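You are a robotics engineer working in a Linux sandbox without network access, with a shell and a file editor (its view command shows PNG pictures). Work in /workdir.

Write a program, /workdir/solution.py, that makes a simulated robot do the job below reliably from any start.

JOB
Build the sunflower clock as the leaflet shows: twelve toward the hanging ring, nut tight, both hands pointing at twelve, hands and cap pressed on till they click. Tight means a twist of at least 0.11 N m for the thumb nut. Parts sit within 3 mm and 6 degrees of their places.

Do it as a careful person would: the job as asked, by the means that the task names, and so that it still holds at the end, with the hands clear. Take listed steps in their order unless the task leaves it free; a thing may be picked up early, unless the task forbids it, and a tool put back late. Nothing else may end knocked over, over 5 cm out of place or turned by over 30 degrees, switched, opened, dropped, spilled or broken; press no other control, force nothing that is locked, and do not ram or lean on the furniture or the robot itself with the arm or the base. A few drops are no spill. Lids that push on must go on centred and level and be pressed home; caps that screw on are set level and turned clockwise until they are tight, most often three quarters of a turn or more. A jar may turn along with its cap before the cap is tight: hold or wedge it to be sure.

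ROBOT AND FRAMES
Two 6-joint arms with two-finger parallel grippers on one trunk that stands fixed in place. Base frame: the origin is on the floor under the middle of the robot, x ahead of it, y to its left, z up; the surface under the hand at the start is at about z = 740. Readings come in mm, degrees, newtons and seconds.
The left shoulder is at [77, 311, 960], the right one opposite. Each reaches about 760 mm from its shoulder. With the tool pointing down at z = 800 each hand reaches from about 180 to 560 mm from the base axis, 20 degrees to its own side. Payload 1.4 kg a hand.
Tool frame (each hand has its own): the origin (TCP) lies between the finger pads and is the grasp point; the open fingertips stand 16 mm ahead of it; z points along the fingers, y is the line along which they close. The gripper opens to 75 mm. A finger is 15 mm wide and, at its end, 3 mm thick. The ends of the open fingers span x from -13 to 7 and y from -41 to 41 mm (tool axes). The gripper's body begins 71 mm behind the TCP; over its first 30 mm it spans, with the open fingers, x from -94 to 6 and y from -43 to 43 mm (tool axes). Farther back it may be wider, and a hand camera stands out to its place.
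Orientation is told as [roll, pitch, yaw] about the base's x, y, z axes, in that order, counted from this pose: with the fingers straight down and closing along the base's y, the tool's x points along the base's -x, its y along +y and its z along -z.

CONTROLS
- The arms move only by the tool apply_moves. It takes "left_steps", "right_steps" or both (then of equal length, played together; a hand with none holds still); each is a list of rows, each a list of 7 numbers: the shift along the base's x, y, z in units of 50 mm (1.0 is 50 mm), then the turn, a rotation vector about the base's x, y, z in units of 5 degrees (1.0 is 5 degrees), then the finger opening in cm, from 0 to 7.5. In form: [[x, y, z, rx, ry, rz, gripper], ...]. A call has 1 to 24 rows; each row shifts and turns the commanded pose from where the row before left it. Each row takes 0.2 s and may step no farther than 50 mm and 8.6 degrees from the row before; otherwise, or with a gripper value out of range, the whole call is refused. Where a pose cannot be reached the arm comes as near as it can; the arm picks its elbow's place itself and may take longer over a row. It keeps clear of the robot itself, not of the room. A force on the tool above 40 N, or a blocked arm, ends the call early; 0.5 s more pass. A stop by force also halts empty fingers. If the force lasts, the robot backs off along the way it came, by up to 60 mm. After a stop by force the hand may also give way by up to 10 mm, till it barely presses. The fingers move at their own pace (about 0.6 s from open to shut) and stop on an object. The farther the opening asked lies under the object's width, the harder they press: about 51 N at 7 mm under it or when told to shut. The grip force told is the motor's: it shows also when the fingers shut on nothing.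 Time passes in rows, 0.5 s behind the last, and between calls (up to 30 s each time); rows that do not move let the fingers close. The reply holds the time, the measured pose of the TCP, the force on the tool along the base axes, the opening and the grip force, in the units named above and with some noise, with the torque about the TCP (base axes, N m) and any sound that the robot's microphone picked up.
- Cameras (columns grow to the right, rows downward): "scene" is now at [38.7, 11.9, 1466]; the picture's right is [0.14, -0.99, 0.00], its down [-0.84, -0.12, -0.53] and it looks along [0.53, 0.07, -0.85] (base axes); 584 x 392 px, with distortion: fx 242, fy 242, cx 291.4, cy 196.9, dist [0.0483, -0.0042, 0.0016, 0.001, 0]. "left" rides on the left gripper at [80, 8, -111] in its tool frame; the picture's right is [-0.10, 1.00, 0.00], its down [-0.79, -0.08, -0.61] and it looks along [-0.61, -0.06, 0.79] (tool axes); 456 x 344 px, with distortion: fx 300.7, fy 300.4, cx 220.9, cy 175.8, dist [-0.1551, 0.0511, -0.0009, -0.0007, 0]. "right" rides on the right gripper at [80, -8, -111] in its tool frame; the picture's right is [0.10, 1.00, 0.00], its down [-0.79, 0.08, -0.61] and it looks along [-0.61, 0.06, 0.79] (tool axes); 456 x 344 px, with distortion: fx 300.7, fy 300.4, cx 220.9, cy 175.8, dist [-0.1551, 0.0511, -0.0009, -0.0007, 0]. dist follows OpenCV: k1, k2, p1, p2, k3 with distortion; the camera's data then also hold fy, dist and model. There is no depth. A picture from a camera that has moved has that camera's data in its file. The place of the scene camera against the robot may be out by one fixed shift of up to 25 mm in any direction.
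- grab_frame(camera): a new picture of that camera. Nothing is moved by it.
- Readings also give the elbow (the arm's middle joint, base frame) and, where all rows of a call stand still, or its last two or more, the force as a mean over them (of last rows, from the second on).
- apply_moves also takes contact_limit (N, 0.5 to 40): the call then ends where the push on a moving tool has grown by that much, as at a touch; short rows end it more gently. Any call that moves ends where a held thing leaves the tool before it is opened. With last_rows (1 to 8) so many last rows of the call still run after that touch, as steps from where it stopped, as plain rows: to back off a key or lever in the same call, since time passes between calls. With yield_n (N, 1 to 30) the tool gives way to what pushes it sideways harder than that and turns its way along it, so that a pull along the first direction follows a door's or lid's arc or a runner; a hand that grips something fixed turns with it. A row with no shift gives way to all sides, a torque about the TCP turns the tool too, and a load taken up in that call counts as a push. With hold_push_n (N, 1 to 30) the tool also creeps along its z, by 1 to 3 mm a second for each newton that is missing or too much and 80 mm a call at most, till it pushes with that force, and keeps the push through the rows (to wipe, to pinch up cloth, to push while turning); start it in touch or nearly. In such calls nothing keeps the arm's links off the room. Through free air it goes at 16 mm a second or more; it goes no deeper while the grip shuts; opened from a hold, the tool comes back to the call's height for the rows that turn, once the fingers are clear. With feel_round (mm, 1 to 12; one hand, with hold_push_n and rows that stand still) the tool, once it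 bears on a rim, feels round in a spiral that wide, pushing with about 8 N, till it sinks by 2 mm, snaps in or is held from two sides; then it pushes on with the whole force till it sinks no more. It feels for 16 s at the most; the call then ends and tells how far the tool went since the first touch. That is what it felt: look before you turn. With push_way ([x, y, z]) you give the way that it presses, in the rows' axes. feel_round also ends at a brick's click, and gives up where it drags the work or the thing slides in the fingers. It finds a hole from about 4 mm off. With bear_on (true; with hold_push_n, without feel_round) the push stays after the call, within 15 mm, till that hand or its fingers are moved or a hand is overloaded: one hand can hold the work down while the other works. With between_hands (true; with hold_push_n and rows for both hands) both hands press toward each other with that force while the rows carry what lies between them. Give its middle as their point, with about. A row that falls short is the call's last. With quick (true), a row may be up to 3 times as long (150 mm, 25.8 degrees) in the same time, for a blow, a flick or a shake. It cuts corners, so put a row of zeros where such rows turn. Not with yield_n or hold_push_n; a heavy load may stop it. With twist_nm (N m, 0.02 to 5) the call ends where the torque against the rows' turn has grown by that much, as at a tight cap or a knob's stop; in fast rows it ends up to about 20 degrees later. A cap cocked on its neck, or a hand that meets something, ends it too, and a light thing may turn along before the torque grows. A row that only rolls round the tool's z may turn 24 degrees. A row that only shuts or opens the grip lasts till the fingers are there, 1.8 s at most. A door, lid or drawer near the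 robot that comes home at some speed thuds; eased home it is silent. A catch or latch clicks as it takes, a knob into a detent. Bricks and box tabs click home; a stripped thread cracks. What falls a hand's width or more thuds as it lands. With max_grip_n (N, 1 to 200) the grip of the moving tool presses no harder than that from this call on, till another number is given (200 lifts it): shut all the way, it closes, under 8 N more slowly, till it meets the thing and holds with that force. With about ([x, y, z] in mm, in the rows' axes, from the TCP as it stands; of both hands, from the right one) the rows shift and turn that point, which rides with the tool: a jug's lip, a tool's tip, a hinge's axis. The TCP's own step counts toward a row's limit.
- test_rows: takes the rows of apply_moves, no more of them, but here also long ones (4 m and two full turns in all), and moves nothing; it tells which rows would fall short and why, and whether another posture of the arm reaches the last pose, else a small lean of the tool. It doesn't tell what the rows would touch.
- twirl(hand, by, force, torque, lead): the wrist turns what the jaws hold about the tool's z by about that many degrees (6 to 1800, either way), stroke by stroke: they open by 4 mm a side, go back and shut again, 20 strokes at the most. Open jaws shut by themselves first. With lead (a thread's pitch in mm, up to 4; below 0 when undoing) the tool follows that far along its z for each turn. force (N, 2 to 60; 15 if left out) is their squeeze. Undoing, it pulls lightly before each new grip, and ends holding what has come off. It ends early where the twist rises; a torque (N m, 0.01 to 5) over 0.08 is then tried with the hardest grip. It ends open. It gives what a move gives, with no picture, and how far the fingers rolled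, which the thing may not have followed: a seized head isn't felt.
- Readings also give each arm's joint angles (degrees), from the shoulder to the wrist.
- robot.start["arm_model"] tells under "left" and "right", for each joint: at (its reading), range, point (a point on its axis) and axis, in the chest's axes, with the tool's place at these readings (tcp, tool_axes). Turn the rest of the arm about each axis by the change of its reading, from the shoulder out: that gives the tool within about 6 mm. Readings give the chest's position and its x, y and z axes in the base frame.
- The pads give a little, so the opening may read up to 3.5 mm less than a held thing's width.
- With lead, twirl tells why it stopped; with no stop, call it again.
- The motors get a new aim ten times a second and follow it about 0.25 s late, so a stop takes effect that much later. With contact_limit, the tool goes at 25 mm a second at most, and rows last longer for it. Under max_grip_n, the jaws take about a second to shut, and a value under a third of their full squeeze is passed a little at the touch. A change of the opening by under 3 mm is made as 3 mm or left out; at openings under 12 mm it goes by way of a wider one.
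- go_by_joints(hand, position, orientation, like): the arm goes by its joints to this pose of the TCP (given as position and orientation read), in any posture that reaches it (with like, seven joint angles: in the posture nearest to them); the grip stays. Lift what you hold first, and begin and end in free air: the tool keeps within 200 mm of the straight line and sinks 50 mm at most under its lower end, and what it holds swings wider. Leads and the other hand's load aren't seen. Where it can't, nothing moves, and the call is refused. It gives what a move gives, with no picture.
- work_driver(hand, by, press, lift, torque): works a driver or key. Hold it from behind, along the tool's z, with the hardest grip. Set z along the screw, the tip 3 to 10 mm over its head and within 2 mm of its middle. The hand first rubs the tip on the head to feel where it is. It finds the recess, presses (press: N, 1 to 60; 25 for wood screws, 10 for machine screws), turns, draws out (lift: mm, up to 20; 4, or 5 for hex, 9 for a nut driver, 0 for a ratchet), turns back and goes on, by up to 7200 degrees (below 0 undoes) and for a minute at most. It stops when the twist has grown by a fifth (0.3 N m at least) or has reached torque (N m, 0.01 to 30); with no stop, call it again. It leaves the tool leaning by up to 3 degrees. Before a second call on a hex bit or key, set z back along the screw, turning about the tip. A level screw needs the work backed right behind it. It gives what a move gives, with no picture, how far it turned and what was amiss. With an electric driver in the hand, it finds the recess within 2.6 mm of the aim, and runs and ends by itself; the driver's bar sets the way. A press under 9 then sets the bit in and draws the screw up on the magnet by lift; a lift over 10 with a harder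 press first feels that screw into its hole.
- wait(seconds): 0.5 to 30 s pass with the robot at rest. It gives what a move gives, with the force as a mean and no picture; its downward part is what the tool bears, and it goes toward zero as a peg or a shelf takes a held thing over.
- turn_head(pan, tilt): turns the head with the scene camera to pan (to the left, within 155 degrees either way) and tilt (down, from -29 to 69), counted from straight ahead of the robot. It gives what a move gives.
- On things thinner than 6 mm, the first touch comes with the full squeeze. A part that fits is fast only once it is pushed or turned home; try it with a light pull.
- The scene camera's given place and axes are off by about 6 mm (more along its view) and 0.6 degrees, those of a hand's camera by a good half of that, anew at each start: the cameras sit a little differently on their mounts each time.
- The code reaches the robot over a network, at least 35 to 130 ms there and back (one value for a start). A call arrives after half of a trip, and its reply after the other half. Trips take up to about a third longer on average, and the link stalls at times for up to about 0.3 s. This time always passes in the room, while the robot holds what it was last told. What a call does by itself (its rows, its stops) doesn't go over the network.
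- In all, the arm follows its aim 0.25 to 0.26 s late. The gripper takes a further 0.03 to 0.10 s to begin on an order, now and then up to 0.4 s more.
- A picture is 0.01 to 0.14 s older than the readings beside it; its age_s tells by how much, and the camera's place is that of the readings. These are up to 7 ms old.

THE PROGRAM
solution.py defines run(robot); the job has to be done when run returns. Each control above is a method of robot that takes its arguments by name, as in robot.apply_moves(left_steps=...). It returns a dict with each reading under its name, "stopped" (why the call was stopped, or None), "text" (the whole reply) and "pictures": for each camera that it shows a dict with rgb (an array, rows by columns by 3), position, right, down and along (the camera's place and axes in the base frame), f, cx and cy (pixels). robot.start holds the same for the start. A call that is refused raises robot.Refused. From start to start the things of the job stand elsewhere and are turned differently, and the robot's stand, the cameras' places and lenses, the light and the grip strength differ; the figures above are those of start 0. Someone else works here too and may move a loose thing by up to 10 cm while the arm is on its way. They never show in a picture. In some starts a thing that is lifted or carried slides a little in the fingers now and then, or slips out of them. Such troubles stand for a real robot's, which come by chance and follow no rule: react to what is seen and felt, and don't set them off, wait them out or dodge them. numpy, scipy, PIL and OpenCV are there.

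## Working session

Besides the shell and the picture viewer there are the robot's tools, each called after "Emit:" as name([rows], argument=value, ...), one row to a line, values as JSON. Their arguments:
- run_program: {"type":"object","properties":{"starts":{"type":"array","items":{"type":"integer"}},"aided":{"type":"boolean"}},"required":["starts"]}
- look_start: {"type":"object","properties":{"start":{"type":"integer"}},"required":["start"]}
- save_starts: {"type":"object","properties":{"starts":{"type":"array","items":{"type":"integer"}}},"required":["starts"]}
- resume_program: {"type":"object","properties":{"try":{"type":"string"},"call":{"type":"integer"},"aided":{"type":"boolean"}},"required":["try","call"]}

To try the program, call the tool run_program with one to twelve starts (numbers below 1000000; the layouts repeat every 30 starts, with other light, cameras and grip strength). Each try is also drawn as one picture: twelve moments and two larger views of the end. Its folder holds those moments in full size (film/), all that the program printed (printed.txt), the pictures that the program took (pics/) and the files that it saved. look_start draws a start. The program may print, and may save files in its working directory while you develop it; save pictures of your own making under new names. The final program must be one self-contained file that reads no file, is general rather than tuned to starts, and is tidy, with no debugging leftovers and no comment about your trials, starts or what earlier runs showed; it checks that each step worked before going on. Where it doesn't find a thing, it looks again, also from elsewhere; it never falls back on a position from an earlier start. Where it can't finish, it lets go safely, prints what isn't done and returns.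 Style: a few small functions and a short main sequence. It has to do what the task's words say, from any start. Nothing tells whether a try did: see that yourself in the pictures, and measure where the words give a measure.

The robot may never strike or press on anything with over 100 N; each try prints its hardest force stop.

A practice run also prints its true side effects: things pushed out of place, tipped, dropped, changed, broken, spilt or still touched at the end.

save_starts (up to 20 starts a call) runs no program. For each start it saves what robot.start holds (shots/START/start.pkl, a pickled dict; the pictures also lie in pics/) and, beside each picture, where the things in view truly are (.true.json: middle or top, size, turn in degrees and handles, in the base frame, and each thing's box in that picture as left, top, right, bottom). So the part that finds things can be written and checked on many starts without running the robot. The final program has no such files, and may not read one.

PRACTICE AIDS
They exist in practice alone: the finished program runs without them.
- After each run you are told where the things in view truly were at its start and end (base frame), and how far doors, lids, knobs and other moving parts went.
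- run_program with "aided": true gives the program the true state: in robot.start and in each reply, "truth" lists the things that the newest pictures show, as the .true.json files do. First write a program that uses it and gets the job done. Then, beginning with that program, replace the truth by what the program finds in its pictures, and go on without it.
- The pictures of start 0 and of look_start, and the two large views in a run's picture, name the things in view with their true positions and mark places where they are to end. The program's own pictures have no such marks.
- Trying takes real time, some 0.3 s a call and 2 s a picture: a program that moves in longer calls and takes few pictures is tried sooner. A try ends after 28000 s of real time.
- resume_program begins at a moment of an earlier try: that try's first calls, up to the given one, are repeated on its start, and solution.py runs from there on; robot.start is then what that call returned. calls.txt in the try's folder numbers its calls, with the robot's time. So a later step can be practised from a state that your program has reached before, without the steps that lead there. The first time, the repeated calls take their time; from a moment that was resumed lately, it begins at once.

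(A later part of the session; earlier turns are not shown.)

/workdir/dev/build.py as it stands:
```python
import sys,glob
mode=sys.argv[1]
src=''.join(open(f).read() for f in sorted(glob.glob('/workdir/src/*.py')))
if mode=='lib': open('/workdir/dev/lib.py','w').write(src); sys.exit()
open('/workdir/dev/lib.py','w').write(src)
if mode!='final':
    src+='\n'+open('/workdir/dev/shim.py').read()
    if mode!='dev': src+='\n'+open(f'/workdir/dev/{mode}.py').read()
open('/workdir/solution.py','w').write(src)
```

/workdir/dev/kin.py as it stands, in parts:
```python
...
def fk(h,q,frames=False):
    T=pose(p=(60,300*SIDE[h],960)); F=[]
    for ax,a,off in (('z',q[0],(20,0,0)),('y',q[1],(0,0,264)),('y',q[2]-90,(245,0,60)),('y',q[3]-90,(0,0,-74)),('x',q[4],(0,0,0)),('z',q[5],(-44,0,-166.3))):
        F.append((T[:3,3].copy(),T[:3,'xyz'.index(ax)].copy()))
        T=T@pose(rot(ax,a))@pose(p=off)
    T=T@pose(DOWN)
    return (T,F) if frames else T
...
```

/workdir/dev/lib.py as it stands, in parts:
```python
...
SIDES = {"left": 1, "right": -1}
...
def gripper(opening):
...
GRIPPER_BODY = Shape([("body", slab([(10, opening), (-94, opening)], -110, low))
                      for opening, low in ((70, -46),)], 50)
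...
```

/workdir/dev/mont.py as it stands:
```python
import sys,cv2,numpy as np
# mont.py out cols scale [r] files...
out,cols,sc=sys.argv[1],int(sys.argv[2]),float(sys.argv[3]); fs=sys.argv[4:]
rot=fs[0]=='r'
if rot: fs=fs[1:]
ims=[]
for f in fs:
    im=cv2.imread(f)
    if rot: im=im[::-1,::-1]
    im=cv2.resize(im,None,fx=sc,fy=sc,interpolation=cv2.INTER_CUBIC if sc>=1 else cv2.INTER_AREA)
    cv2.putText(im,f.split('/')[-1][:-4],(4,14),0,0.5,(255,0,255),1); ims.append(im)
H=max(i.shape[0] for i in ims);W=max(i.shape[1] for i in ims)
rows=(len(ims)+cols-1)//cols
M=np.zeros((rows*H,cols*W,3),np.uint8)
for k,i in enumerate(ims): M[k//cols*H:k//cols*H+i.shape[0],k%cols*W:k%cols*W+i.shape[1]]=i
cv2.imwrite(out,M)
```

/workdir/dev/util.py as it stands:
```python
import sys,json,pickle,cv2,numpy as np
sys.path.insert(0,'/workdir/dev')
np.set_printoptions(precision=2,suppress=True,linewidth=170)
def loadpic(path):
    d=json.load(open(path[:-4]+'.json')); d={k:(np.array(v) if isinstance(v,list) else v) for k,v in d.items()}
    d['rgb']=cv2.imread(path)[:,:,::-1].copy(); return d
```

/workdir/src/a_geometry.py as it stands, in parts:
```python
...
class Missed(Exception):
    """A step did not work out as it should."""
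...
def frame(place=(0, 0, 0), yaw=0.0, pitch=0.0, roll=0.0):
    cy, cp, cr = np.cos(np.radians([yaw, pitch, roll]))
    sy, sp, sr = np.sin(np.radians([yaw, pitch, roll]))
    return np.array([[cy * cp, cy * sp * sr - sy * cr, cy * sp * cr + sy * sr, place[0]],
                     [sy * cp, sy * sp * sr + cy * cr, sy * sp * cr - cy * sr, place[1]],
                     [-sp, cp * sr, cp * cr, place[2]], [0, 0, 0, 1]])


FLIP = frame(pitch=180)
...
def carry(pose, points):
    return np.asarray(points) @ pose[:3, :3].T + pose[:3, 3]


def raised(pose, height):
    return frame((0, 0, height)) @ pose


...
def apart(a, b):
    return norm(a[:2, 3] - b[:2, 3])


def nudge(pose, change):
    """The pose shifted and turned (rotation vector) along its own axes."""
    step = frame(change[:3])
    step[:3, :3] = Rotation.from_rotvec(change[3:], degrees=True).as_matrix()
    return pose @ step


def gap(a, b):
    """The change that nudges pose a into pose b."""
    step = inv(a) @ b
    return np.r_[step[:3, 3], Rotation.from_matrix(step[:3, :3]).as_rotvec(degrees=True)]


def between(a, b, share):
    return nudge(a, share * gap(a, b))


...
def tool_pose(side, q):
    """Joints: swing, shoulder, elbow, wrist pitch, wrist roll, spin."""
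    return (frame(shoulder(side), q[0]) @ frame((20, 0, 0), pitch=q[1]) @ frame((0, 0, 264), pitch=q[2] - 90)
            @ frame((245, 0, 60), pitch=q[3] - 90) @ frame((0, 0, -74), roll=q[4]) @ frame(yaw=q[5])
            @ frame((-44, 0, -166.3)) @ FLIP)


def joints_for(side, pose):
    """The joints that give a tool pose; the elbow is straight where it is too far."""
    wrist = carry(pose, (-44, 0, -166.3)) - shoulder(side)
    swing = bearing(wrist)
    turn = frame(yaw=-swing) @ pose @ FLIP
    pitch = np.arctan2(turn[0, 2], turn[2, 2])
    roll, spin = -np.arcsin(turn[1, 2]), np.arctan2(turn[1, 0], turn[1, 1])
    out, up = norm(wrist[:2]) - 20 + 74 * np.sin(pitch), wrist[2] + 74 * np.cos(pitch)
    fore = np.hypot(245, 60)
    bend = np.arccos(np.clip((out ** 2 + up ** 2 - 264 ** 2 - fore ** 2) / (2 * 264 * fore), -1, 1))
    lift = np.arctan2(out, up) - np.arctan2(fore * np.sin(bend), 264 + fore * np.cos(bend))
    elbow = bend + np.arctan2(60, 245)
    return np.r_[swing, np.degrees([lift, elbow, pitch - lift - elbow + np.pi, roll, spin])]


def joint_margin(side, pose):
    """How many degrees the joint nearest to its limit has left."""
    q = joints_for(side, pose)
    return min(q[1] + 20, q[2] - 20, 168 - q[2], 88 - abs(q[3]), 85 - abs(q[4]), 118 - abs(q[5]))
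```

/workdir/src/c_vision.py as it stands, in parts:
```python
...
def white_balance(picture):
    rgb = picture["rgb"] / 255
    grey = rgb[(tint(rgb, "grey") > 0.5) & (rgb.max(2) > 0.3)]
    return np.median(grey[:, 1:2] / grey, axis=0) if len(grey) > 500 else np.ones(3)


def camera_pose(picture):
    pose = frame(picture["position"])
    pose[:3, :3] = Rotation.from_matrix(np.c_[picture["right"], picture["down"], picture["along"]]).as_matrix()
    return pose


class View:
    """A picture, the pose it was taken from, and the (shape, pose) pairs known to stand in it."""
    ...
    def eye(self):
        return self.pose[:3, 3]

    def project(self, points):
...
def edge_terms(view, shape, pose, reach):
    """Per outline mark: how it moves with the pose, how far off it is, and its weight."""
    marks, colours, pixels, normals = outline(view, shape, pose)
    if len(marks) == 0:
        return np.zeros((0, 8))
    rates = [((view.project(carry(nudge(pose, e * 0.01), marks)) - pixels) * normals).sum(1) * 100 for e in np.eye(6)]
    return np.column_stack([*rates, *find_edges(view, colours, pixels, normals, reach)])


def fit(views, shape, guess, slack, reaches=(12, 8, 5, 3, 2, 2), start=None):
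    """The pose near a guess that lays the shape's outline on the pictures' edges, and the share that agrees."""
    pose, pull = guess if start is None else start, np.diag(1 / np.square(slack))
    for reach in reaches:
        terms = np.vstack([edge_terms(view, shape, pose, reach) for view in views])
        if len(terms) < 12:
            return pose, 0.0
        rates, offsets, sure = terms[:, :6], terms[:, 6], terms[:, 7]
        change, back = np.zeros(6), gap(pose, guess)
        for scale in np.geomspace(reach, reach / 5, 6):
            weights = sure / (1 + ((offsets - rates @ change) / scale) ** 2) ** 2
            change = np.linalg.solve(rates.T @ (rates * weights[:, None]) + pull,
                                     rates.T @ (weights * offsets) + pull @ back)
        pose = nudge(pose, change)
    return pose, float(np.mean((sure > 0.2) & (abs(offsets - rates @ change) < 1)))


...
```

```bash
cd /workdir && python dev/mont.py /tmp/m.png 4 1 r runs/005_start9/pics/{177,184,192,204,207,212,216,219,222,226,231,235}_left.png && python dev/mont.py /tmp/m2.png 4 1 r runs/005_start9/pics/{243,246,250,253,256,260,263,266}_right.png; cat shots/9/pics/000_scene.true.json | head -c 3000
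```

```text
{"time_s": 0.0, "things": [{"name": "clock back", "centre": [567.0, 105.0, 794.0], "size": [250.0, 274.0, 90.0], "yaw": -90.0, "tilt": 0, "foot_top_z": [749.0, 839.0], "box": [238, 134, 310, 197]}, {"name": "wooden petal", "centre": [420.0, 345.0, 754.0], "size": [100.0, 45.0, 10.0], "yaw": 95.0, "tilt": 0, "foot_top_z": [749.0, 759.0], "box": [181, 189, 213, 203]}, {"name": "wooden petal", "centre": [510.0, 329.0, 754.0], "size": [100.0, 45.0, 10.0], "yaw": 90.0, "tilt": 0, "foot_top_z": [749.0, 759.0], "box": [195, 168, 224, 180]}, {"name": "wooden petal", "centre": [585.0, 329.0, 754.0], "size": [100.0, 45.0, 10.0], "yaw": 90.0, "tilt": 0, "foot_top_z": [749.0, 759.0], "box": [200, 151, 229, 163]}, {"name": "wooden petal", "centre": [660.0, 329.0, 754.0], "size": [100.0, 45.0, 10.0], "yaw": 90.0, "tilt": 0, "foot_top_z": [749.0, 759.0], "box": [206, 136, 233, 147]}, {"name": "wooden petal", "centre": [353.0, 23.0, 750.0], "size": [100.0, 45.0, 10.0], "yaw": 132.0, "tilt": 8, "foot_top_z": [738.0, 761.0], "box": [280, 211, 307, 233]}, {"name": "wooden petal", "centre": [449.0, -129.0, 754.0], "size": [100.0, 45.0, 10.0], "yaw": -130.0, "tilt": 0, "foot_top_z": [749.0, 759.0], "box": [328, 187, 354, 210]}, {"name": "wooden petal", "centre": [578.0, 533.0, 753.0], "size": [100.0, 45.0, 10.0], "yaw": -61.0, "tilt": 9, "foot_top_z": [739.0, 767.0], "box": [144, 147, 172, 163]}, {"name": "wooden petal", "centre": [694.0, 476.0, 754.0], "size": [100.0, 45.0, 10.0], "yaw": 153.0, "tilt": 0, "foot_top_z": [749.0, 759.0], "box": [173, 123, 195, 141]}, {"name": "seed face", "centre": [630.0, -135.0, 758.0], "size": [132.0, 132.0, 18.0], "yaw": -90.0, "tilt": 0, "foot_top_z": [749.0, 767.0], "box": [324, 142, 360, 172]}, {"name": "thumb nut", "centre": [495.0, 459.0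, 753.0], "size": [28.0, 28.0, 9.0], "yaw": 72.0, "tilt": 0, "foot_top_z": [749.0, 758.0], "box": [166, 171, 175, 179]}, {"name": "hour hand", "centre": [461.0, -230.0, 753.0], "size": [18.0, 49.0, 9.0], "yaw": -90.0, "tilt": 0, "foot_top_z": [749.0, 758.0], "box": [370, 193, 376, 206]}, {"name": "minute hand", "centre": [581.0, -255.0, 753.0], "size": [18.0, 69.0, 9.0], "yaw": -90.0, "tilt": 0, "foot_top_z": [749.0, 758.0], "box": [375, 163, 381, 179]}, {"name": "end cap", "centre": [318.0, 311.0, 746.0], "size": [15.0, 15.0, 12.0], "yaw": 141.0, "tilt": 0, "foot_top_z": [740.0, 752.0], "box": [196, 223, 203, 229]}, {"name": "coffee bean beaker", "centre": [340.0, -650.0, 920.0], "size": [72.0, 72.0, 80.0], "yaw": 90.0, "tilt": 0, "foot_top_z": [880.0, 960.0], "box": [559, 215, 597, 243]}, {"name": "sponge", "centre": [485.0, -555.0, 896.0], "corners": [[439.0, -583.0, 883.0], [529.0, -586.0, 883.0], [531.0, -526.0, 883.0], [442.0, -523.0, 897.0]], "top_z": 912.0, "box": [491, 155, 530, 192]}]}
```

View /tmp/m.png

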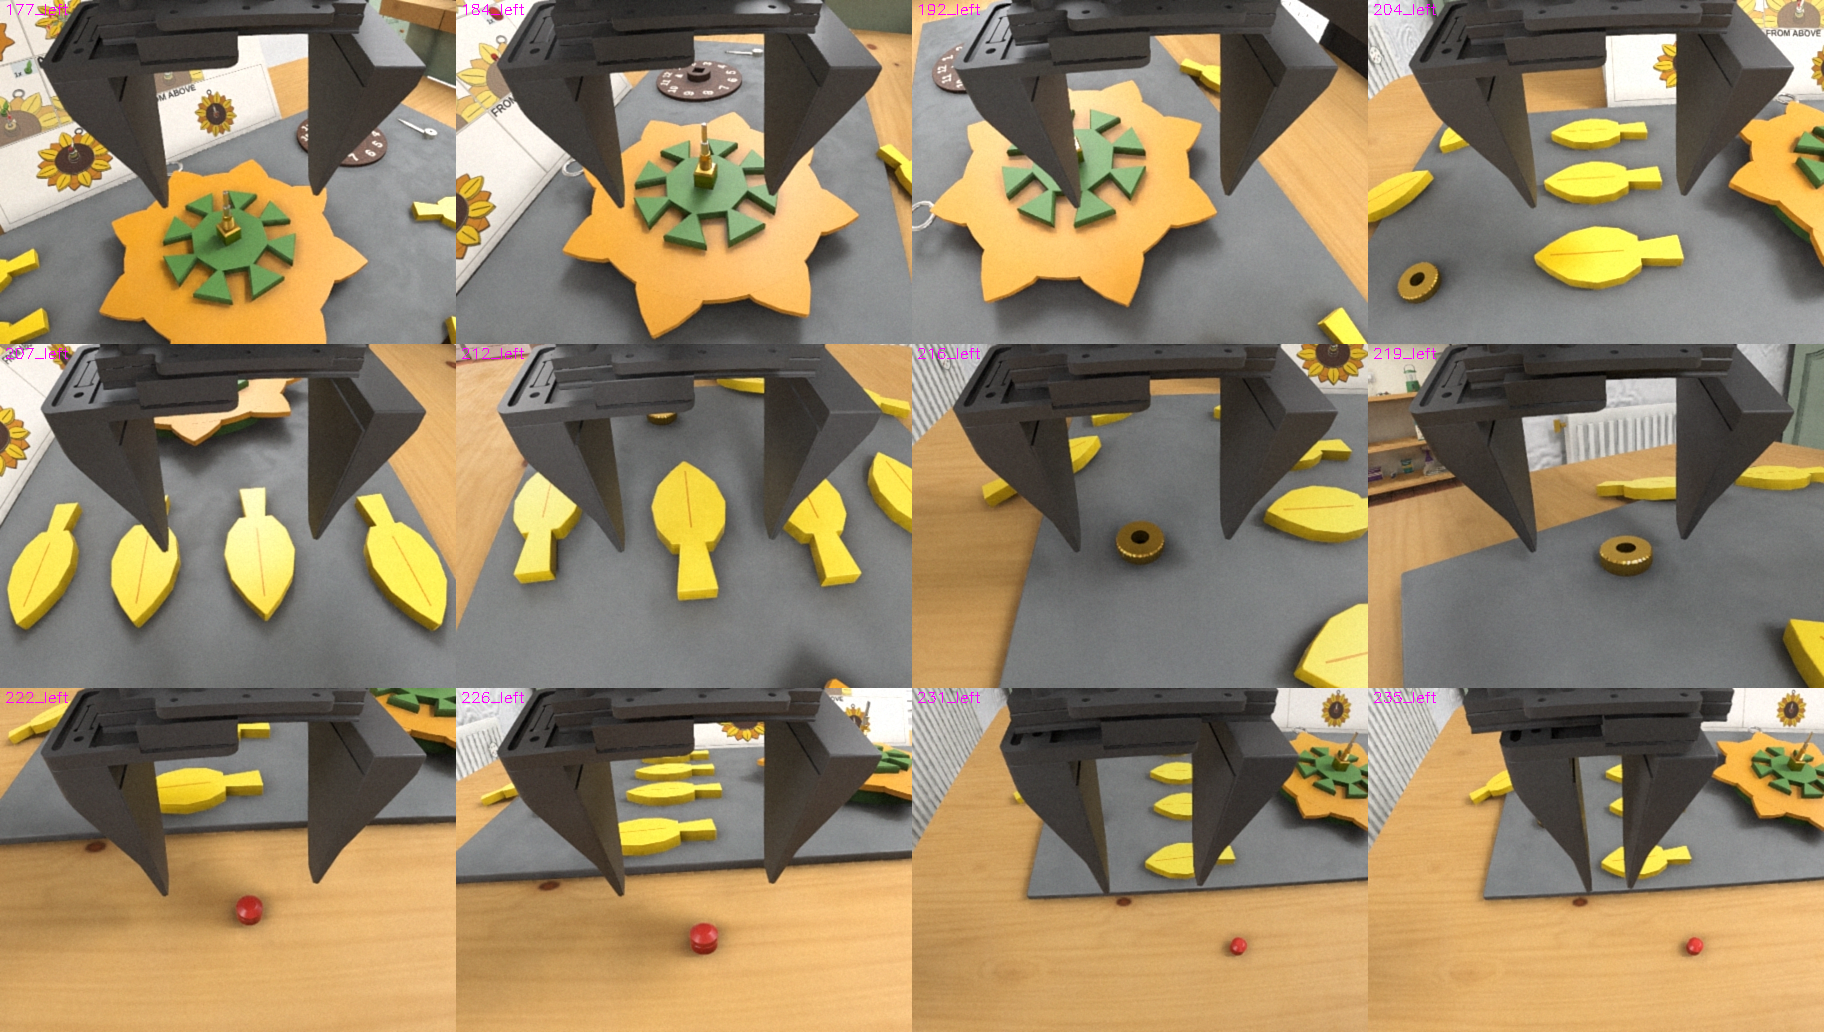

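View /tmp/m2.png

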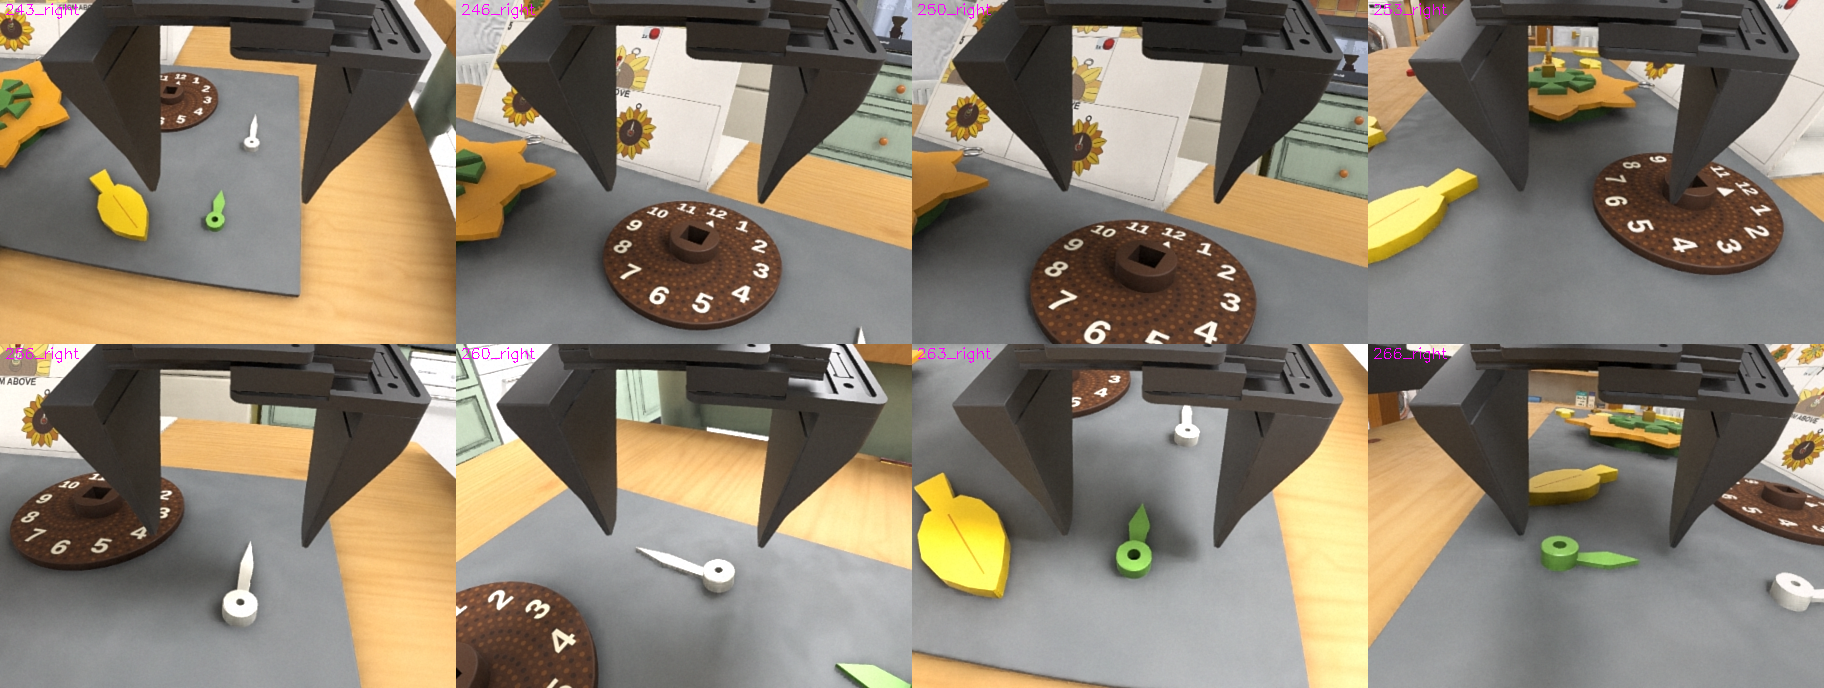

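```bash
cd /workdir && cat dev/t1.py | head -30; cat runs/005_start9/pics/177_left.json; python - <<'E'
import sys;sys.path.insert(0,'dev')
from util import *
from lib import *
import kin
L=pickle.load(open('runs/005_start9/log.pkl','rb'))
print(len(L),L[0][3]['text'])
def rq(r,h):
    s=SIDES[h];j=r[h+'_joint angles'];return np.array([-s*j[0],j[1],j[3],j[4],s*(j[5]-90),s*j[6]])
print(L[0][3].keys())
E
```

```text
import pickle
LOG=[]
def run(robot):
    st=robot.start
    cmd={h:reading(st,h) for h in SIDE}
    def go(h,T,g=7.5,tag='',speed=30,**kw):
        q0,q1=ik(h,cmd[h]),ik(h,T)
        assert q1 is not None and q1[2]>25 and q1[3]<88, q1
        d=np.linalg.norm(T[:3,3]-cmd[h][:3,3]); 
        n=int(max(d/speed,np.abs(q1-q0).max()/5))+1
        rows=[];P=cmd[h]
        dr=Rot.from_matrix(T[:3,:3]@P[:3,:3].T).as_rotvec(degrees=True); n=max(n,int(np.linalg.norm(dr)/7)+1)
        rows=[list((T[:3,3]-P[:3,3])/n/50)+list(dr/n/5)+[g]]*n
        while rows:
            r=robot.apply_moves(**{h+'_steps':rows[:24]},**kw); rows=rows[24:]
        cmd[h]=T; LOG.append((tag,h,T,r))
        return r
    def snap(c,tag):
        r0=robot.wait(seconds=0.5)
        r=robot.grab_frame(camera=c); LOG.append(('snap',tag,r0,r)); return r
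    h='left'
    B=tool([450,105,900],-30,-10)
    go(h,B,tag='base')
    for k in range(3): LOG.append(('wait',h,B,robot.wait(seconds=1)))
    qb=ik(h,B)
    for j in range(6):
        s=[0.25,0.25,0.25,0.6,0.6,0.6][j]
        for k in list(range(1,7))+list(range(5,-7,-1))+list(range(-5,1)):
            q=qb.copy();q[j]+=s*k
            go(h,fk(h,q),tag=f'j{j}')
{"position": [415.0, 183.9, 1000.8], "right": [0.5751, 0.8176, 0.0267], "down": [0.5256, -0.3942, 0.7539], "along": [0.627, -0.4196, -0.6564], "f": 300.7, "cx": 220.9, "cy": 175.8, "fy": 300.4, "dist": [-0.1551, 0.0511, -0.0009, -0.0007, 0], "model": "radial", "age_s": 0.052}204 t: 3.4
left_position: [445.7, 108.6, 904.8]
left_orientation: [-0.4, -9.7, -30.3]
left_wrist_force: [-6.7, 3.4, -1.9]
left_ft_torque: [0.09, 0.03, -0.03]
left_width: 75.1
left_finger_force: 0.1
left_joint angles: [26.4, 37.9, 0.0, 70.3, 62.2, 89.0, -3.9]
left_elbow: [223.1, 219.2, 1168.1]
right_position: [263.4, -458.7, 1011.5]
right_orientation: [0.1, 0.2, -0.8]
right_wrist_force: [-0.3, -0.2, 0.4]
right_ft_torque: [-0.01, -0.01, 0.02]
right_width: 75.1
right_finger_force: 0.0
right_joint angles: [-32.7, 5.4, 0.0, 91.8, 83.1, 90.1, -32.0]
right_elbow: [98.1, -323.9, 1223.0]
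left joints allow a turn about the tool's z of: [120.0, -120.0]
chest position: [-0.2, 0.1, 960.0]
chest axes: [[1.0, 0.0, 0.0], [0.0, 1.0, 0.0], [0.0, 0.0, 1.0]]
head pan, tilt: [4.9, 60.0]
dict_keys(['stopped', 'text', 't', 'left_position', 'left_orientation', 'left_wrist_force', 'left_ft_torque', 'left_width', 'left_finger_force', 'left_joint angles', 'left_elbow', 'right_position', 'right_orientation', 'right_wrist_force', 'right_ft_torque', 'right_width', 'right_finger_force', 'right_joint angles', 'right_elbow', "left joints allow a turn about the tool's z of", 'chest position', 'chest axes', 'head pan, tilt', 'truth', 'pictures'])
```

```bash
cd /workdir && python - <<'E'
import re
p='src/a_geometry.py';s=open(p).read()
s=s.replace('''"""The joints that give a tool pose; the elbow is straight where it is too far."""''','''"""The joints that give a tool pose; the arm falls short where that is too far."""''')
s=s.replace("(2 * 264 * fore), -1, 1))","(2 * 264 * fore), -1, 0.985))")
s=s.replace("return min(q[1] + 20, q[2] - 20, 168 - q[2], 88 - abs(q[3]), 85 - abs(q[4]), 118 - abs(q[5]))",
"""return min(q[1] + 20, q[2] - 28, 160 - q[2], 86 - abs(q[3]), 80 - abs(q[4]), 112 - abs(q[5]))


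def rates(function, at):
    \"\"\"The Jacobian of a function.\"\"\"
    base = function(at)
    return np.column_stack([(function(at + 1e-3 * e) - base) * 1e3 for e in np.eye(len(at))])""")
open(p,'w').write(s)
p='src/c_vision.py';s=open(p).read()
s=s.replace('''    rates = [((view.project(carry(nudge(pose, e * 0.01), marks)) - pixels) * normals).sum(1) * 100 for e in np.eye(6)]
    return np.column_stack([*rates, *find_edges''','''    slopes = rates(lambda change: (view.project(carry(nudge(pose, change), marks)) * normals).sum(1), np.zeros(6))
    return np.column_stack([slopes, *find_edges''')
s=s.replace("rates, offsets, sure = terms","slopes, offsets, sure = terms").replace("rates @ change","slopes @ change").replace("rates.T @ (rates *","slopes.T @ (slopes *").replace("rates.T @ (weights","slopes.T @ (weights")
open(p,'w').write(s)
E
cat > src/d_arm.py <<'E'


# ---------------------------------------------------------------- moving

CRUISE = 885.0  # height of the tool between places
STIFFNESS = np.array([80, 80, 80, 20, 20, 10]) * 1000 * np.radians(1) ** 2  # N mm for one degree squared
FRICTION = np.array([[-0.5, -1.9, -1.1, -1.15, -0.75, -0.7], [0.5, 1.05, 1.1, 1.15, 0.75, 0.7]])


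class Arm:
    """An arm whose joint readings are off by offsets, and whose aim has to lead them against friction."""

    def __init__(self, robot, side):
        self.robot, self.side = robot, side
        self.read(robot.start)
        self.aim, self.opening = self.joints, 75.0
        self.offsets, self.leads = np.zeros(6), FRICTION.copy()
        picture = robot.start["pictures"][side]
        self.gains = white_balance(picture)
        self.mount = self.told_mount = inv(self.pose) @ camera_pose(picture)

    @property
    def pose(self):
        return tool_pose(self.side, self.joints + self.offsets)

    def read(self, reply):
        s, side = SIDES[self.side], self.side
        a = reply[side + "_joint angles"]
        q = np.array([-s * a[0], a[1], a[3], a[4], s * (a[5] - 90), s * a[6]])
        miss = reply[side + "_position"] - tool_pose(side, q)[:3, 3]
        self.joints = q + np.linalg.pinv(rates(lambda x: tool_pose(side, x)[:3, 3], q)) @ miss
        self.width, self.force = reply[side + "_width"], np.array(reply[side + "_wrist_force"])
        self.clicked = "click" in reply["text"]

    def play(self, aims, rest=1):
        """Sends the aim through a list of joint vectors, a row each where the step allows."""
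        poses, rows = [tool_pose(self.side, q) for q in (self.aim, *aims, *[aims[-1]] * rest)], []
        for a, b in zip(poses, poses[1:]):
            shift, turn = b[:3, 3] - a[:3, 3], a[:3, :3] @ gap(a, b)[3:]
            count = int(max(norm(shift) / 49, norm(turn) / 8.5)) + 1
            rows += [[*(shift / count / 50), *(turn / count / 5), self.opening / 10]] * count
        self.aim = aims[-1]
        for first in range(0, len(rows), 24):
            reply = self.robot.apply_moves(**{self.side + "_steps": np.array(rows[first:first + 24]).tolist()})
            self.read(reply)
            if reply["stopped"] or "now the measured one" in reply["text"]:
                self.aim = self.joints
                raise Missed(f"the {self.side} arm was stopped: {reply['stopped']}")

    def follow(self, path, rest=1, learn=True):
        """Takes the true joints along a path, and learns how far each one lags."""
        aims, aim, last, way = [], self.aim, self.joints, np.zeros(6)
        for q in np.array(path) - self.offsets:
            moves = abs(q - last) > 0.015
            way = np.where(moves, np.sign(q - last), way)
            aim = np.where(moves, q + np.where(way > 0, self.leads[1], self.leads[0]), aim)
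            last = np.where(moves, q, last)
            aims.append(aim)
        self.play(aims, rest)
        if learn:
            lag = np.clip(self.aim - self.joints, FRICTION[:, None][0] - 1, FRICTION[:, None][1] + 1)[0]
            self.leads = np.where(way == [[-1], [1]], lag, self.leads)

    def line(self, start, end, speed):
        """The joints along a straight way, which slows down toward its end."""
        change = gap(start, end)
        count = int(max(norm(change[:3]) / speed, norm(change[3:]) / 6) * 1.5) + 1
        shares = np.sin(np.arange(1, count + 1) / count * np.pi / 2)
        return [joints_for(self.side, between(start, end, share)) for share in shares]

    def slide(self, pose, speed=20, **options):
        self.follow(self.line(self.pose, pose, speed), **options)

    def travel(self, pose):
        """Goes up, over at cruising height, and down to a pose."""
        over = [raised(end, max(0, CRUISE - end[2, 3])) for end in (self.pose, pose)]
        start, end = (joints_for(self.side, p) for p in over)
        count = int(max(apart(*over) / 40, abs(end - start).max() / 7)) + 1
        across = [tool_pose(self.side, q) for q in np.linspace(start, end, count + 1)[1:]]
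        self.follow(self.line(self.pose, over[0], 40)
                    + [joints_for(self.side, raised(p, max(0, CRUISE - p[2, 3]))) for p in across]
                    + self.line(over[1], pose, 40))

    def set_opening(self, opening):
        self.opening = opening
        self.play([self.aim], rest=1)

    def look(self, things=()):
        picture = self.robot.grab_frame(camera=self.side)["pictures"][self.side]
        self.joints = joints_for(self.side, camera_pose(picture) @ inv(self.told_mount))
        own = [(gripper(self.width), self.pose), (GRIPPER_BODY, self.pose)]
        return View(picture, self.gains, self.pose @ self.mount, [*own, *things])

    def find_fingers(self):
        """Finds out how the camera sits, from where it sees the open fingers."""
        view = self.look()
        fingers = view.things.pop(0)[0]
        seen, share = fit([view], fingers, self.pose, (5, 5, 5, 0.3, 0.3, 0.3), (20, 12, 8, 5, 3, 2, 2))
        if share > 0.4:
            self.mount = inv(seen) @ view.pose
E
cat > dev/shim.py <<'E'


# ---------------------------------------------------------------- development shim
import pickle, time, os, traceback
np.set_printoptions(precision=2, suppress=True, linewidth=170)
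LOG = []
NOW = {"t": 0.0, "n": 0, "pic": 0}


class Spy:
    def __init__(self, robot):
        self.real, self.start, self.Refused = robot, robot.start, robot.Refused

    def __getattr__(self, name):
        if name.startswith("__") or name == "real":
            raise AttributeError(name)

        def call(**kw):
            r = getattr(self.real, name)(**kw)
            NOW["n"] += 1
            NOW["t"] = r.get("t", NOW["t"])
            NOW["reply"] = r
            if r.get("pictures"):
                NOW["pic"] = NOW["n"]
            LOG.append((NOW["n"], name, kw, {k: v for k, v in r.items() if k != "pictures"}))
            extra = [l for l in r["text"].split("\n") if l and not l.startswith(("left_", "right_", "chest", "head", "t:")) and "joints allow" not in l]
            if extra and name != "grab_frame":
                say("   >>", name, " | ".join(extra)[:300])
            return r
        return call


def say(*a):
    print(f"[{NOW['n']} {NOW['t']:.0f}s]", *[round(float(x), 2) if isinstance(x, (float, np.floating)) else x for x in a])


def dump():
    pickle.dump(LOG, open("log.pkl", "wb"))
E
cat > dev/e1.py <<'E'
def run(robot):
    robot = Spy(robot)
    arms = [Arm(robot, s) for s in SIDES]
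    R = []
    try:
        arms[1].travel(frame((270, -420, 1000)) @ FLIP)
        a = arms[0]
        rng = np.random.default_rng(1)
        for k in range(14):
            T = frame((455 + rng.normal(0, 15), 60 + rng.normal(0, 15), 880), -35 + rng.normal(0, 25), -10) @ FLIP
            a.slide(raised(T, 30), 40)
            a.slide(T, 10)
            es = [T[:3, 3] - a.pose[:3, 3]]
            for i in range(6):
                if i == 0: T = frame(np.r_[rng.normal(0, 1.2, 2), 0]) @ T
                q0, aim0 = a.joints, a.aim
                a.slide(T, 10, rest=1 if k % 2 else 2)
                R.append((k, i, joints_for('left', T), q0, aim0, a.aim, a.joints))
                es.append(T[:3, 3] - a.pose[:3, 3])
            say(k, *[e.round(1) for e in es])
    finally:
        pickle.dump(R, open('r.pkl', 'wb')); dump()
E
python dev/build.py e1 && python - <<'E'
import sys;sys.path.insert(0,'/workdir/dev')
from util import *
from lib import *
import kin
q=np.array([20,40,70,60,5,30.])
print(abs(tool_pose('left',q)-kin.fk('left',q)).max(), joints_for('left',tool_pose('left',q)))
class R: start=pickle.load(open('/workdir/shots/9/start.pkl','rb'))
for s in SIDES:
    a=Arm(R,s);print(a.joints,R.start[s+'_joint angles'],a.pose[:3,3],R.start[s+'_position'],a.mount[:3,3],a.gains)
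E
```

```text
5.684341886080802e-14 [20. 40. 70. 60.  5. 30.]
[ 33.34   5.05  94.89  80.24   0.73 -32.8 ] [-33.3, 5.1, 0.0, 94.9, 80.2, 90.7, -32.8] [260.6 463.  999.9] [260.6, 463.0, 999.9] [  81.11    7.84 -111.06] [0.99 1.   1.02]
[-32.67   5.38  91.83  83.05  -0.08  31.99] [-32.7, 5.4, 0.0, 91.8, 83.0, 90.1, -32.0] [ 263.6 -458.5 1011.5] [263.6, -458.5, 1011.5] [  79.71   -7.9  -110.15] [1. 1. 1.]
```

Emit:
run_program(starts=[9], aided=true)

```text
start 9: the program ran to its end; ended at 150 s after 113 calls; force stops 0; side effects: none; picture: runs/007_start9/film.png
truly, at the start (base frame, mm): clock back middle [567.0, 105.0, 794.0], turned -90.0 degrees; wooden petal middle [420.0, 345.0, 754.0], turned 95.0 degrees; wooden petal middle [510.0, 329.0, 754.0], turned 90.0 degrees; wooden petal middle [585.0, 329.0, 754.0], turned 90.0 degrees; wooden petal middle [660.0, 329.0, 754.0], turned 90.0 degrees; wooden petal middle [353.0, 23.0, 750.0], turned 132.0 degrees; wooden petal middle [449.0, -129.0, 754.0], turned -130.0 degrees; wooden petal middle [578.0, 533.0, 753.0], turned -61.0 degrees; wooden petal middle [694.0, 476.0, 754.0], turned 153.0 degrees; seed face middle [630.0, -135.0, 758.0], turned -90.0 degrees; thumb nut middle [495.0, 459.0, 753.0], turned 72.0 degrees; hour hand middle [461.0, -230.0, 753.0], turned -90.0 degrees; minute hand middle [581.0, -255.0, 753.0], turned -90.0 degrees; end cap middle [318.0, 311.0, 746.0], turned 141.0 degrees; coffee bean beaker middle [340.0, -650.0, 920.0], turned 90.0 degrees; sponge middle [485.0, -555.0, 896.0]
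truly, at the end (base frame, mm): clock back middle [518.0, 168.0, 794.0], turned -87.0 degrees; wooden petal middle [420.0, 345.0, 754.0], turned 95.0 degrees; wooden petal middle [510.0, 329.0, 754.0], turned 90.0 degrees; wooden petal middle [585.0, 329.0, 754.0], turned 90.0 degrees; wooden petal middle [660.0, 329.0, 754.0], turned 90.0 degrees; wooden petal middle [353.0, 23.0, 750.0], turned 132.0 degrees; wooden petal middle [449.0, -129.0, 754.0], turned -130.0 degrees; wooden petal middle [578.0, 533.0, 753.0], turned -61.0 degrees; wooden petal middle [694.0, 476.0, 754.0], turned 153.0 degrees; seed face middle [630.0, -135.0, 758.0], turned -90.0 degrees; thumb nut middle [495.0, 459.0, 753.0], turned 72.0 degrees; hour hand middle [461.0, -230.0, 753.0], turned -90.0 degrees; minute hand middle [581.0, -255.0, 753.0], turned -90.0 degrees; end cap middle [318.0, 311.0, 746.0], turned 141.0 degrees; sunflower clock parts board middle [555.0, 105.0, 744.0], turned -90.0 degrees; coffee bean beaker middle [340.0, -650.0, 920.0], turned 90.0 degrees
[9 15s] 0 [-0.3 -0.9  1.1] [1.3 0.5 3.4] [-0.8 -0.8 -1.7] [1.3 0.1 1.9] [-0.4 -0.4  0.4] [0.2 0.3 0.9] [-0.3  0.8 -1.6]
[17 24s] 1 [-0.8 -0.8 -1.1] [0.2 0.6 0.4] [-1.  -1.   1.5] [ 1.1 -0.5 -0.3] [ 0.9 -0.3  0.5] [-0.1 -0.7 -0.3] [-0.3  0.3  0.5]
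[25 35s] 2 [-0.7  0.7 -1.5] [ 1.5  0.2 -0.2] [ 0.5 -0.2  0.2] [0.7 0.  0.2] [ 0.3  1.2 -0.6] [ 0.2  0.5 -0.3] [-0.9  0.8  0.3]
[33 44s] 3 [-0.6  1.  -0.2] [ 0.4  1.2 -1.3] [ 2.  -0.8  2.1] [-2.   1.6 -2.1] [-2.1  1.6 -2.2] [ 1.5 -0.7  1.6] [ 1.9 -0.7  2.8]
[41 56s] 4 [-0.6  1.1 -1.6] [ 1.4 -1.   2.7] [ 1.1 -0.5  0.8] [-0.9 -0.1  0.2] [-0.1  0.2 -0.6] [ 3.8 -2.6  4.3] [ 1.2 -1.4  2.7]
[49 66s] 5 [-1.1  1.  -4.5] [-1.1 -2.8 -0.6] [-1.2  1.7 -0.9] [ 1.7 -1.8 -0.3] [-1.   1.5 -1.2] [-2.6  1.6 -1.5] [ 1.3 -0.8  2. ]
[57 77s] 6 [1.2 0.5 5.9] [ 1.7 -2.4 -1.4] [ 2.2 -0.7 -3. ] [-2.4 -0.  -1.8] [ 1.5 -0.6  2.7] [ 1.3 -1.   2.3] [-1.6  0.7 -1.8]
[65 87s] 7 [ 0.3  0.2 -0.8] [ 0.1 -0.7  0.3] [0.6 0.7 0.4] [-1.1 -0.4  0.2] [ 0.   0.7 -0.7] [ 1.8 -1.2  2.5] [-0.8  0.3 -1.4]
[73 98s] 8 [0.7 0.3 0.7] [-0.6 -1.  -1. ] [0.7 0.7 0.3] [-0.6 -0.3 -1.2] [0.5 0.5 0.3] [-0.   0.2 -1. ] [0.9 0.3 1.3]
[81 108s] 9 [-1.6  1.3 -5.4] [-0.9 -0.3 -0.6] [ 3.2 -0.5  2.7] [-0.1 -0.8  0.4] [-0.5  1.2 -0.4] [ 2.7 -2.4  3.2] [ 2.9 -1.5  3.9]
[89 119s] 10 [-3.2  1.3 -2.6] [ 0.  -0.5  1.8] [ 0.1 -0.3  1.4] [ 0.4 -0.1  1.3] [-0.9 -0.3 -1.7] [-0.4  0.2  2. ] [ 0.5 -0.   3.2]
[97 128s] 11 [ 3.6 -1.4  0. ] [-0.7 -0.3  1. ] [ 2.2  0.2 -0.7] [ 1.6 -1.3 -0.1] [-1.7  0.7 -1.5] [ 0.6 -0.8 -2.3] [-0.7  0.8  1.9]
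[105 140s] 12 [-0.9 -0.8 -2.3] [ 0.3  0.4 -0.6] [-1.5 -2.1  1.9] [-0.2  0.5  1.5] [-0.3 -1.8 -2.5] [ 0.5  0.4 -0.5] [-0.  -0.3 -0.6]
[113 150s] 13 [-0.6 -0.9  2.4] [1.4 0.1 1.6] [-0.8 -0.7  0.3] [-0.5  0.9 -0.6] [-0.6 -0.7  0.3] [ 1.2 -0.1 -0.6] [ 0.4 -1.4  2.3]
```

```bash
cd /workdir && ls runs/007_start9 && python - <<'E'
import sys;sys.path.insert(0,'/workdir/dev')
from util import *
R=pickle.load(open('runs/007_start9/r.pkl','rb'))
for j in range(6):
    print('J',j+1)
    for k in (2,4,6,8,9):
        rr=[r for r in R if r[0]==k]
        print('  ',k,' | '.join(f"e{r[2][j]-r[3][j]:+.2f} L{r[5][j]-r[3][j]:+.2f} m{r[6][j]-r[3][j]:+.2f}" for r in rr))
E
```

```text
calls.txt
film
film.png
log.pkl
pics
printed.txt
r.pkl
solution.py
J 1
   2 e-0.04 L-0.39 m-0.22 | e+0.18 L+0.22 m+0.16 | e+0.02 L+0.08 m+0.05 | e-0.04 L-0.20 m-0.19 | e+0.15 L+0.17 m+0.08 | e+0.06 L+0.15 m+0.00
   4 e-0.18 L-0.09 m-0.17 | e-0.00 L+0.09 m-0.02 | e+0.01 L+0.10 m+0.06 | e-0.05 L+0.03 m-0.05 | e-0.00 L+0.08 m+0.01 | e-0.01 L+0.07 m+0.11
   6 e+0.39 L+0.86 m+0.54 | e-0.16 L-0.37 m-0.28 | e+0.13 L+0.44 m+0.28 | e-0.16 L-0.24 m-0.22 | e+0.06 L+0.22 m+0.09 | e-0.03 L-0.05 m-0.03
   8 e-0.11 L-0.49 m+0.01 | e-0.12 L-0.62 m-0.22 | e+0.10 L+0.05 m+0.18 | e-0.08 L-0.48 m-0.14 | e+0.06 L-0.07 m+0.04 | e+0.02 L-0.09 m-0.05
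   9 e+0.25 L+0.79 m+0.39 | e-0.14 L-0.48 m-0.33 | e+0.19 L+0.58 m+0.29 | e-0.11 L-0.26 m-0.23 | e+0.13 L+0.42 m+0.25 | e-0.12 L-0.14 m-0.18
J 2
   2 e+0.19 L+1.24 m+0.02 | e+0.17 L+1.39 m+0.10 | e+0.07 L+1.36 m+0.02 | e+0.05 L+1.39 m-0.01 | e+0.06 L+1.47 m-0.01 | e+0.07 L+1.54 m+0.29
   4 e+0.81 L+1.98 m+0.92 | e-0.11 L-2.12 m-0.23 | e+0.11 L+1.17 m+0.20 | e-0.08 L-1.98 m-0.15 | e+0.07 L+1.04 m+0.13 | e-0.06 L-1.89 m-0.16
   6 e+1.07 L+3.12 m+1.47 | e-0.40 L-2.48 m-0.33 | e-0.06 L-2.21 m-0.20 | e+0.14 L+1.79 m+0.03 | e+0.10 L+1.86 m+0.17 | e-0.07 L-2.08 m-0.13
   8 e-0.02 L-1.93 m-0.15 | e+0.13 L+1.97 m+0.17 | e-0.04 L-1.82 m-0.14 | e+0.11 L+1.91 m+0.15 | e-0.04 L-1.72 m-0.16 | e+0.12 L+1.89 m+0.29
   9 e-0.03 L-1.65 m-0.12 | e+0.09 L+1.36 m+0.22 | e-0.13 L-1.66 m-0.14 | e+0.01 L-1.52 m-0.00 | e+0.01 L-1.52 m-0.09 | e+0.10 L+1.25 m+0.19
J 3
   2 e+0.02 L+0.74 m+0.27 | e-0.25 L-1.14 m-0.09 | e-0.17 L-1.22 m-0.04 | e-0.13 L-1.31 m-0.16 | e+0.03 L+0.49 m+0.08 | e-0.05 L-1.20 m-0.37
   4 e-1.08 L-1.15 m-0.66 | e-0.42 L-0.92 m-0.03 | e-0.39 L-1.27 m-0.49 | e+0.10 L+1.16 m+0.10 | e+0.01 L+1.06 m+0.89 | e-0.88 L-1.66 m-0.09
   6 e-3.41 L-5.51 m-4.50 | e+1.08 L+0.53 m+0.27 | e+0.81 L+1.06 m+0.65 | e+0.15 L+0.56 m+0.98 | e-0.83 L-1.85 m-0.42 | e-0.40 L-1.82 m-0.69
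   8 e-0.13 L-1.08 m-0.13 | e+0.00 L-0.95 m+0.01 | e-0.01 L-0.96 m-0.10 | e+0.09 L+0.04 m+0.09 | e+0.00 L-0.05 m-0.02 | e+0.02 L-0.03 m+0.03
   9 e+1.28 L+2.53 m+1.29 | e-0.01 L+1.24 m+0.38 | e-0.40 L-1.11 m-0.29 | e-0.11 L-0.93 m-0.18 | e+0.07 L+1.31 m+0.99 | e-0.92 L-1.67 m-0.18
J 4
   2 e+0.10 L+0.56 m+0.16 | e-0.06 L-0.94 m-0.09 | e+0.03 L+0.43 m+0.04 | e-0.02 L-0.88 m-0.04 | e+0.02 L+0.41 m-0.02 | e+0.04 L+0.47 m+0.04
   4 e+0.50 L+0.73 m+0.43 | e+0.06 L+0.36 m-0.02 | e+0.08 L+0.47 m+0.01 | e+0.07 L+0.53 m+0.06 | e+0.01 L+0.47 m+0.14 | e-0.13 L-1.18 m-0.52
   6 e+2.03 L+4.18 m+3.43 | e-1.40 L-1.52 m-0.22 | e-1.19 L-2.50 m-1.50 | e+0.31 L+1.05 m+0.03 | e+0.28 L+1.31 m+0.31 | e-0.02 L-1.02 m-0.16
   8 e+0.25 L+0.77 m+0.30 | e-0.05 L-0.47 m-0.03 | e-0.01 L-0.44 m+0.03 | e-0.04 L-0.48 m-0.04 | e-0.01 L-0.44 m+0.02 | e-0.02 L-0.46 m+0.04
   9 e-0.87 L-2.27 m-1.00 | e+0.13 L+0.51 m+0.37 | e-0.24 L-1.51 m-0.26 | e+0.01 L-1.25 m-0.14 | e+0.16 L+0.30 m+0.04 | e+0.11 L+0.37 m+0.06
J 5
   2 e+0.03 L+0.58 m+0.19 | e-0.17 L-1.01 m-0.18 | e+0.01 L-0.83 m-0.22 | e+0.23 L+0.62 m+0.21 | e+0.02 L+0.43 m-0.01 | e+0.03 L+0.46 m+0.10
   4 e+0.03 L+0.73 m+0.07 | e-0.04 L-0.38 m-0.07 | e+0.03 L+0.68 m+0.09 | e-0.06 L-0.37 m-0.12 | e+0.06 L+0.66 m+0.10 | e-0.04 L-0.29 m-0.20
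   6 e-0.19 L-0.91 m-0.22 | e+0.03 L+0.42 m+0.21 | e-0.18 L-0.87 m-0.21 | e+0.03 L+0.24 m+0.09 | e-0.07 L-0.73 m-0.10 | e+0.04 L+0.19 m+0.12
   8 e+0.27 L+1.00 m+0.30 | e-0.03 L-0.28 m-0.11 | e+0.08 L+0.77 m+0.09 | e-0.02 L-0.19 m-0.08 | e+0.06 L+0.74 m+0.08 | e-0.02 L-0.13 m-0.08
   9 e-0.17 L-0.99 m-0.30 | e+0.14 L+0.80 m+0.23 | e-0.09 L-0.78 m-0.20 | e+0.11 L+0.68 m+0.19 | e-0.07 L-0.65 m-0.18 | e+0.11 L+0.61 m+0.17
J 6
   2 e+0.13 L+0.66 m+0.20 | e-0.07 L-0.68 m-0.10 | e+0.04 L+0.49 m+0.10 | e-0.06 L-0.64 m-0.10 | e+0.03 L+0.43 m+0.00 | e+0.03 L+0.46 m+0.00
   4 e+0.31 L+1.03 m+0.40 | e-0.09 L-0.67 m-0.11 | e+0.02 L+0.64 m+0.10 | e-0.09 L-0.65 m-0.09 | e+0.01 L-0.56 m-0.00 | e+0.01 L-0.56 m+0.00
   6 e-0.26 L-0.77 m-0.09 | e-0.17 L-0.84 m-0.20 | e+0.04 L+0.53 m+0.10 | e-0.06 L-0.70 m-0.20 | e+0.13 L+0.56 m+0.10 | e+0.04 L+0.50 m+0.10
   8 e+0.04 L+0.54 m-0.10 | e+0.14 L+0.78 m+0.10 | e+0.04 L+0.72 m+0.20 | e-0.16 L-0.49 m-0.11 | e-0.06 L-0.44 m+0.01 | e-0.06 L-0.51 m-0.00
   9 e-0.05 L-0.55 m+0.00 | e-0.05 L-0.61 m-0.01 | e-0.05 L-0.65 m-0.30 | e+0.25 L+0.76 m+0.20 | e+0.05 L+0.61 m+0.10 | e-0.05 L-0.40 m-0.09
```

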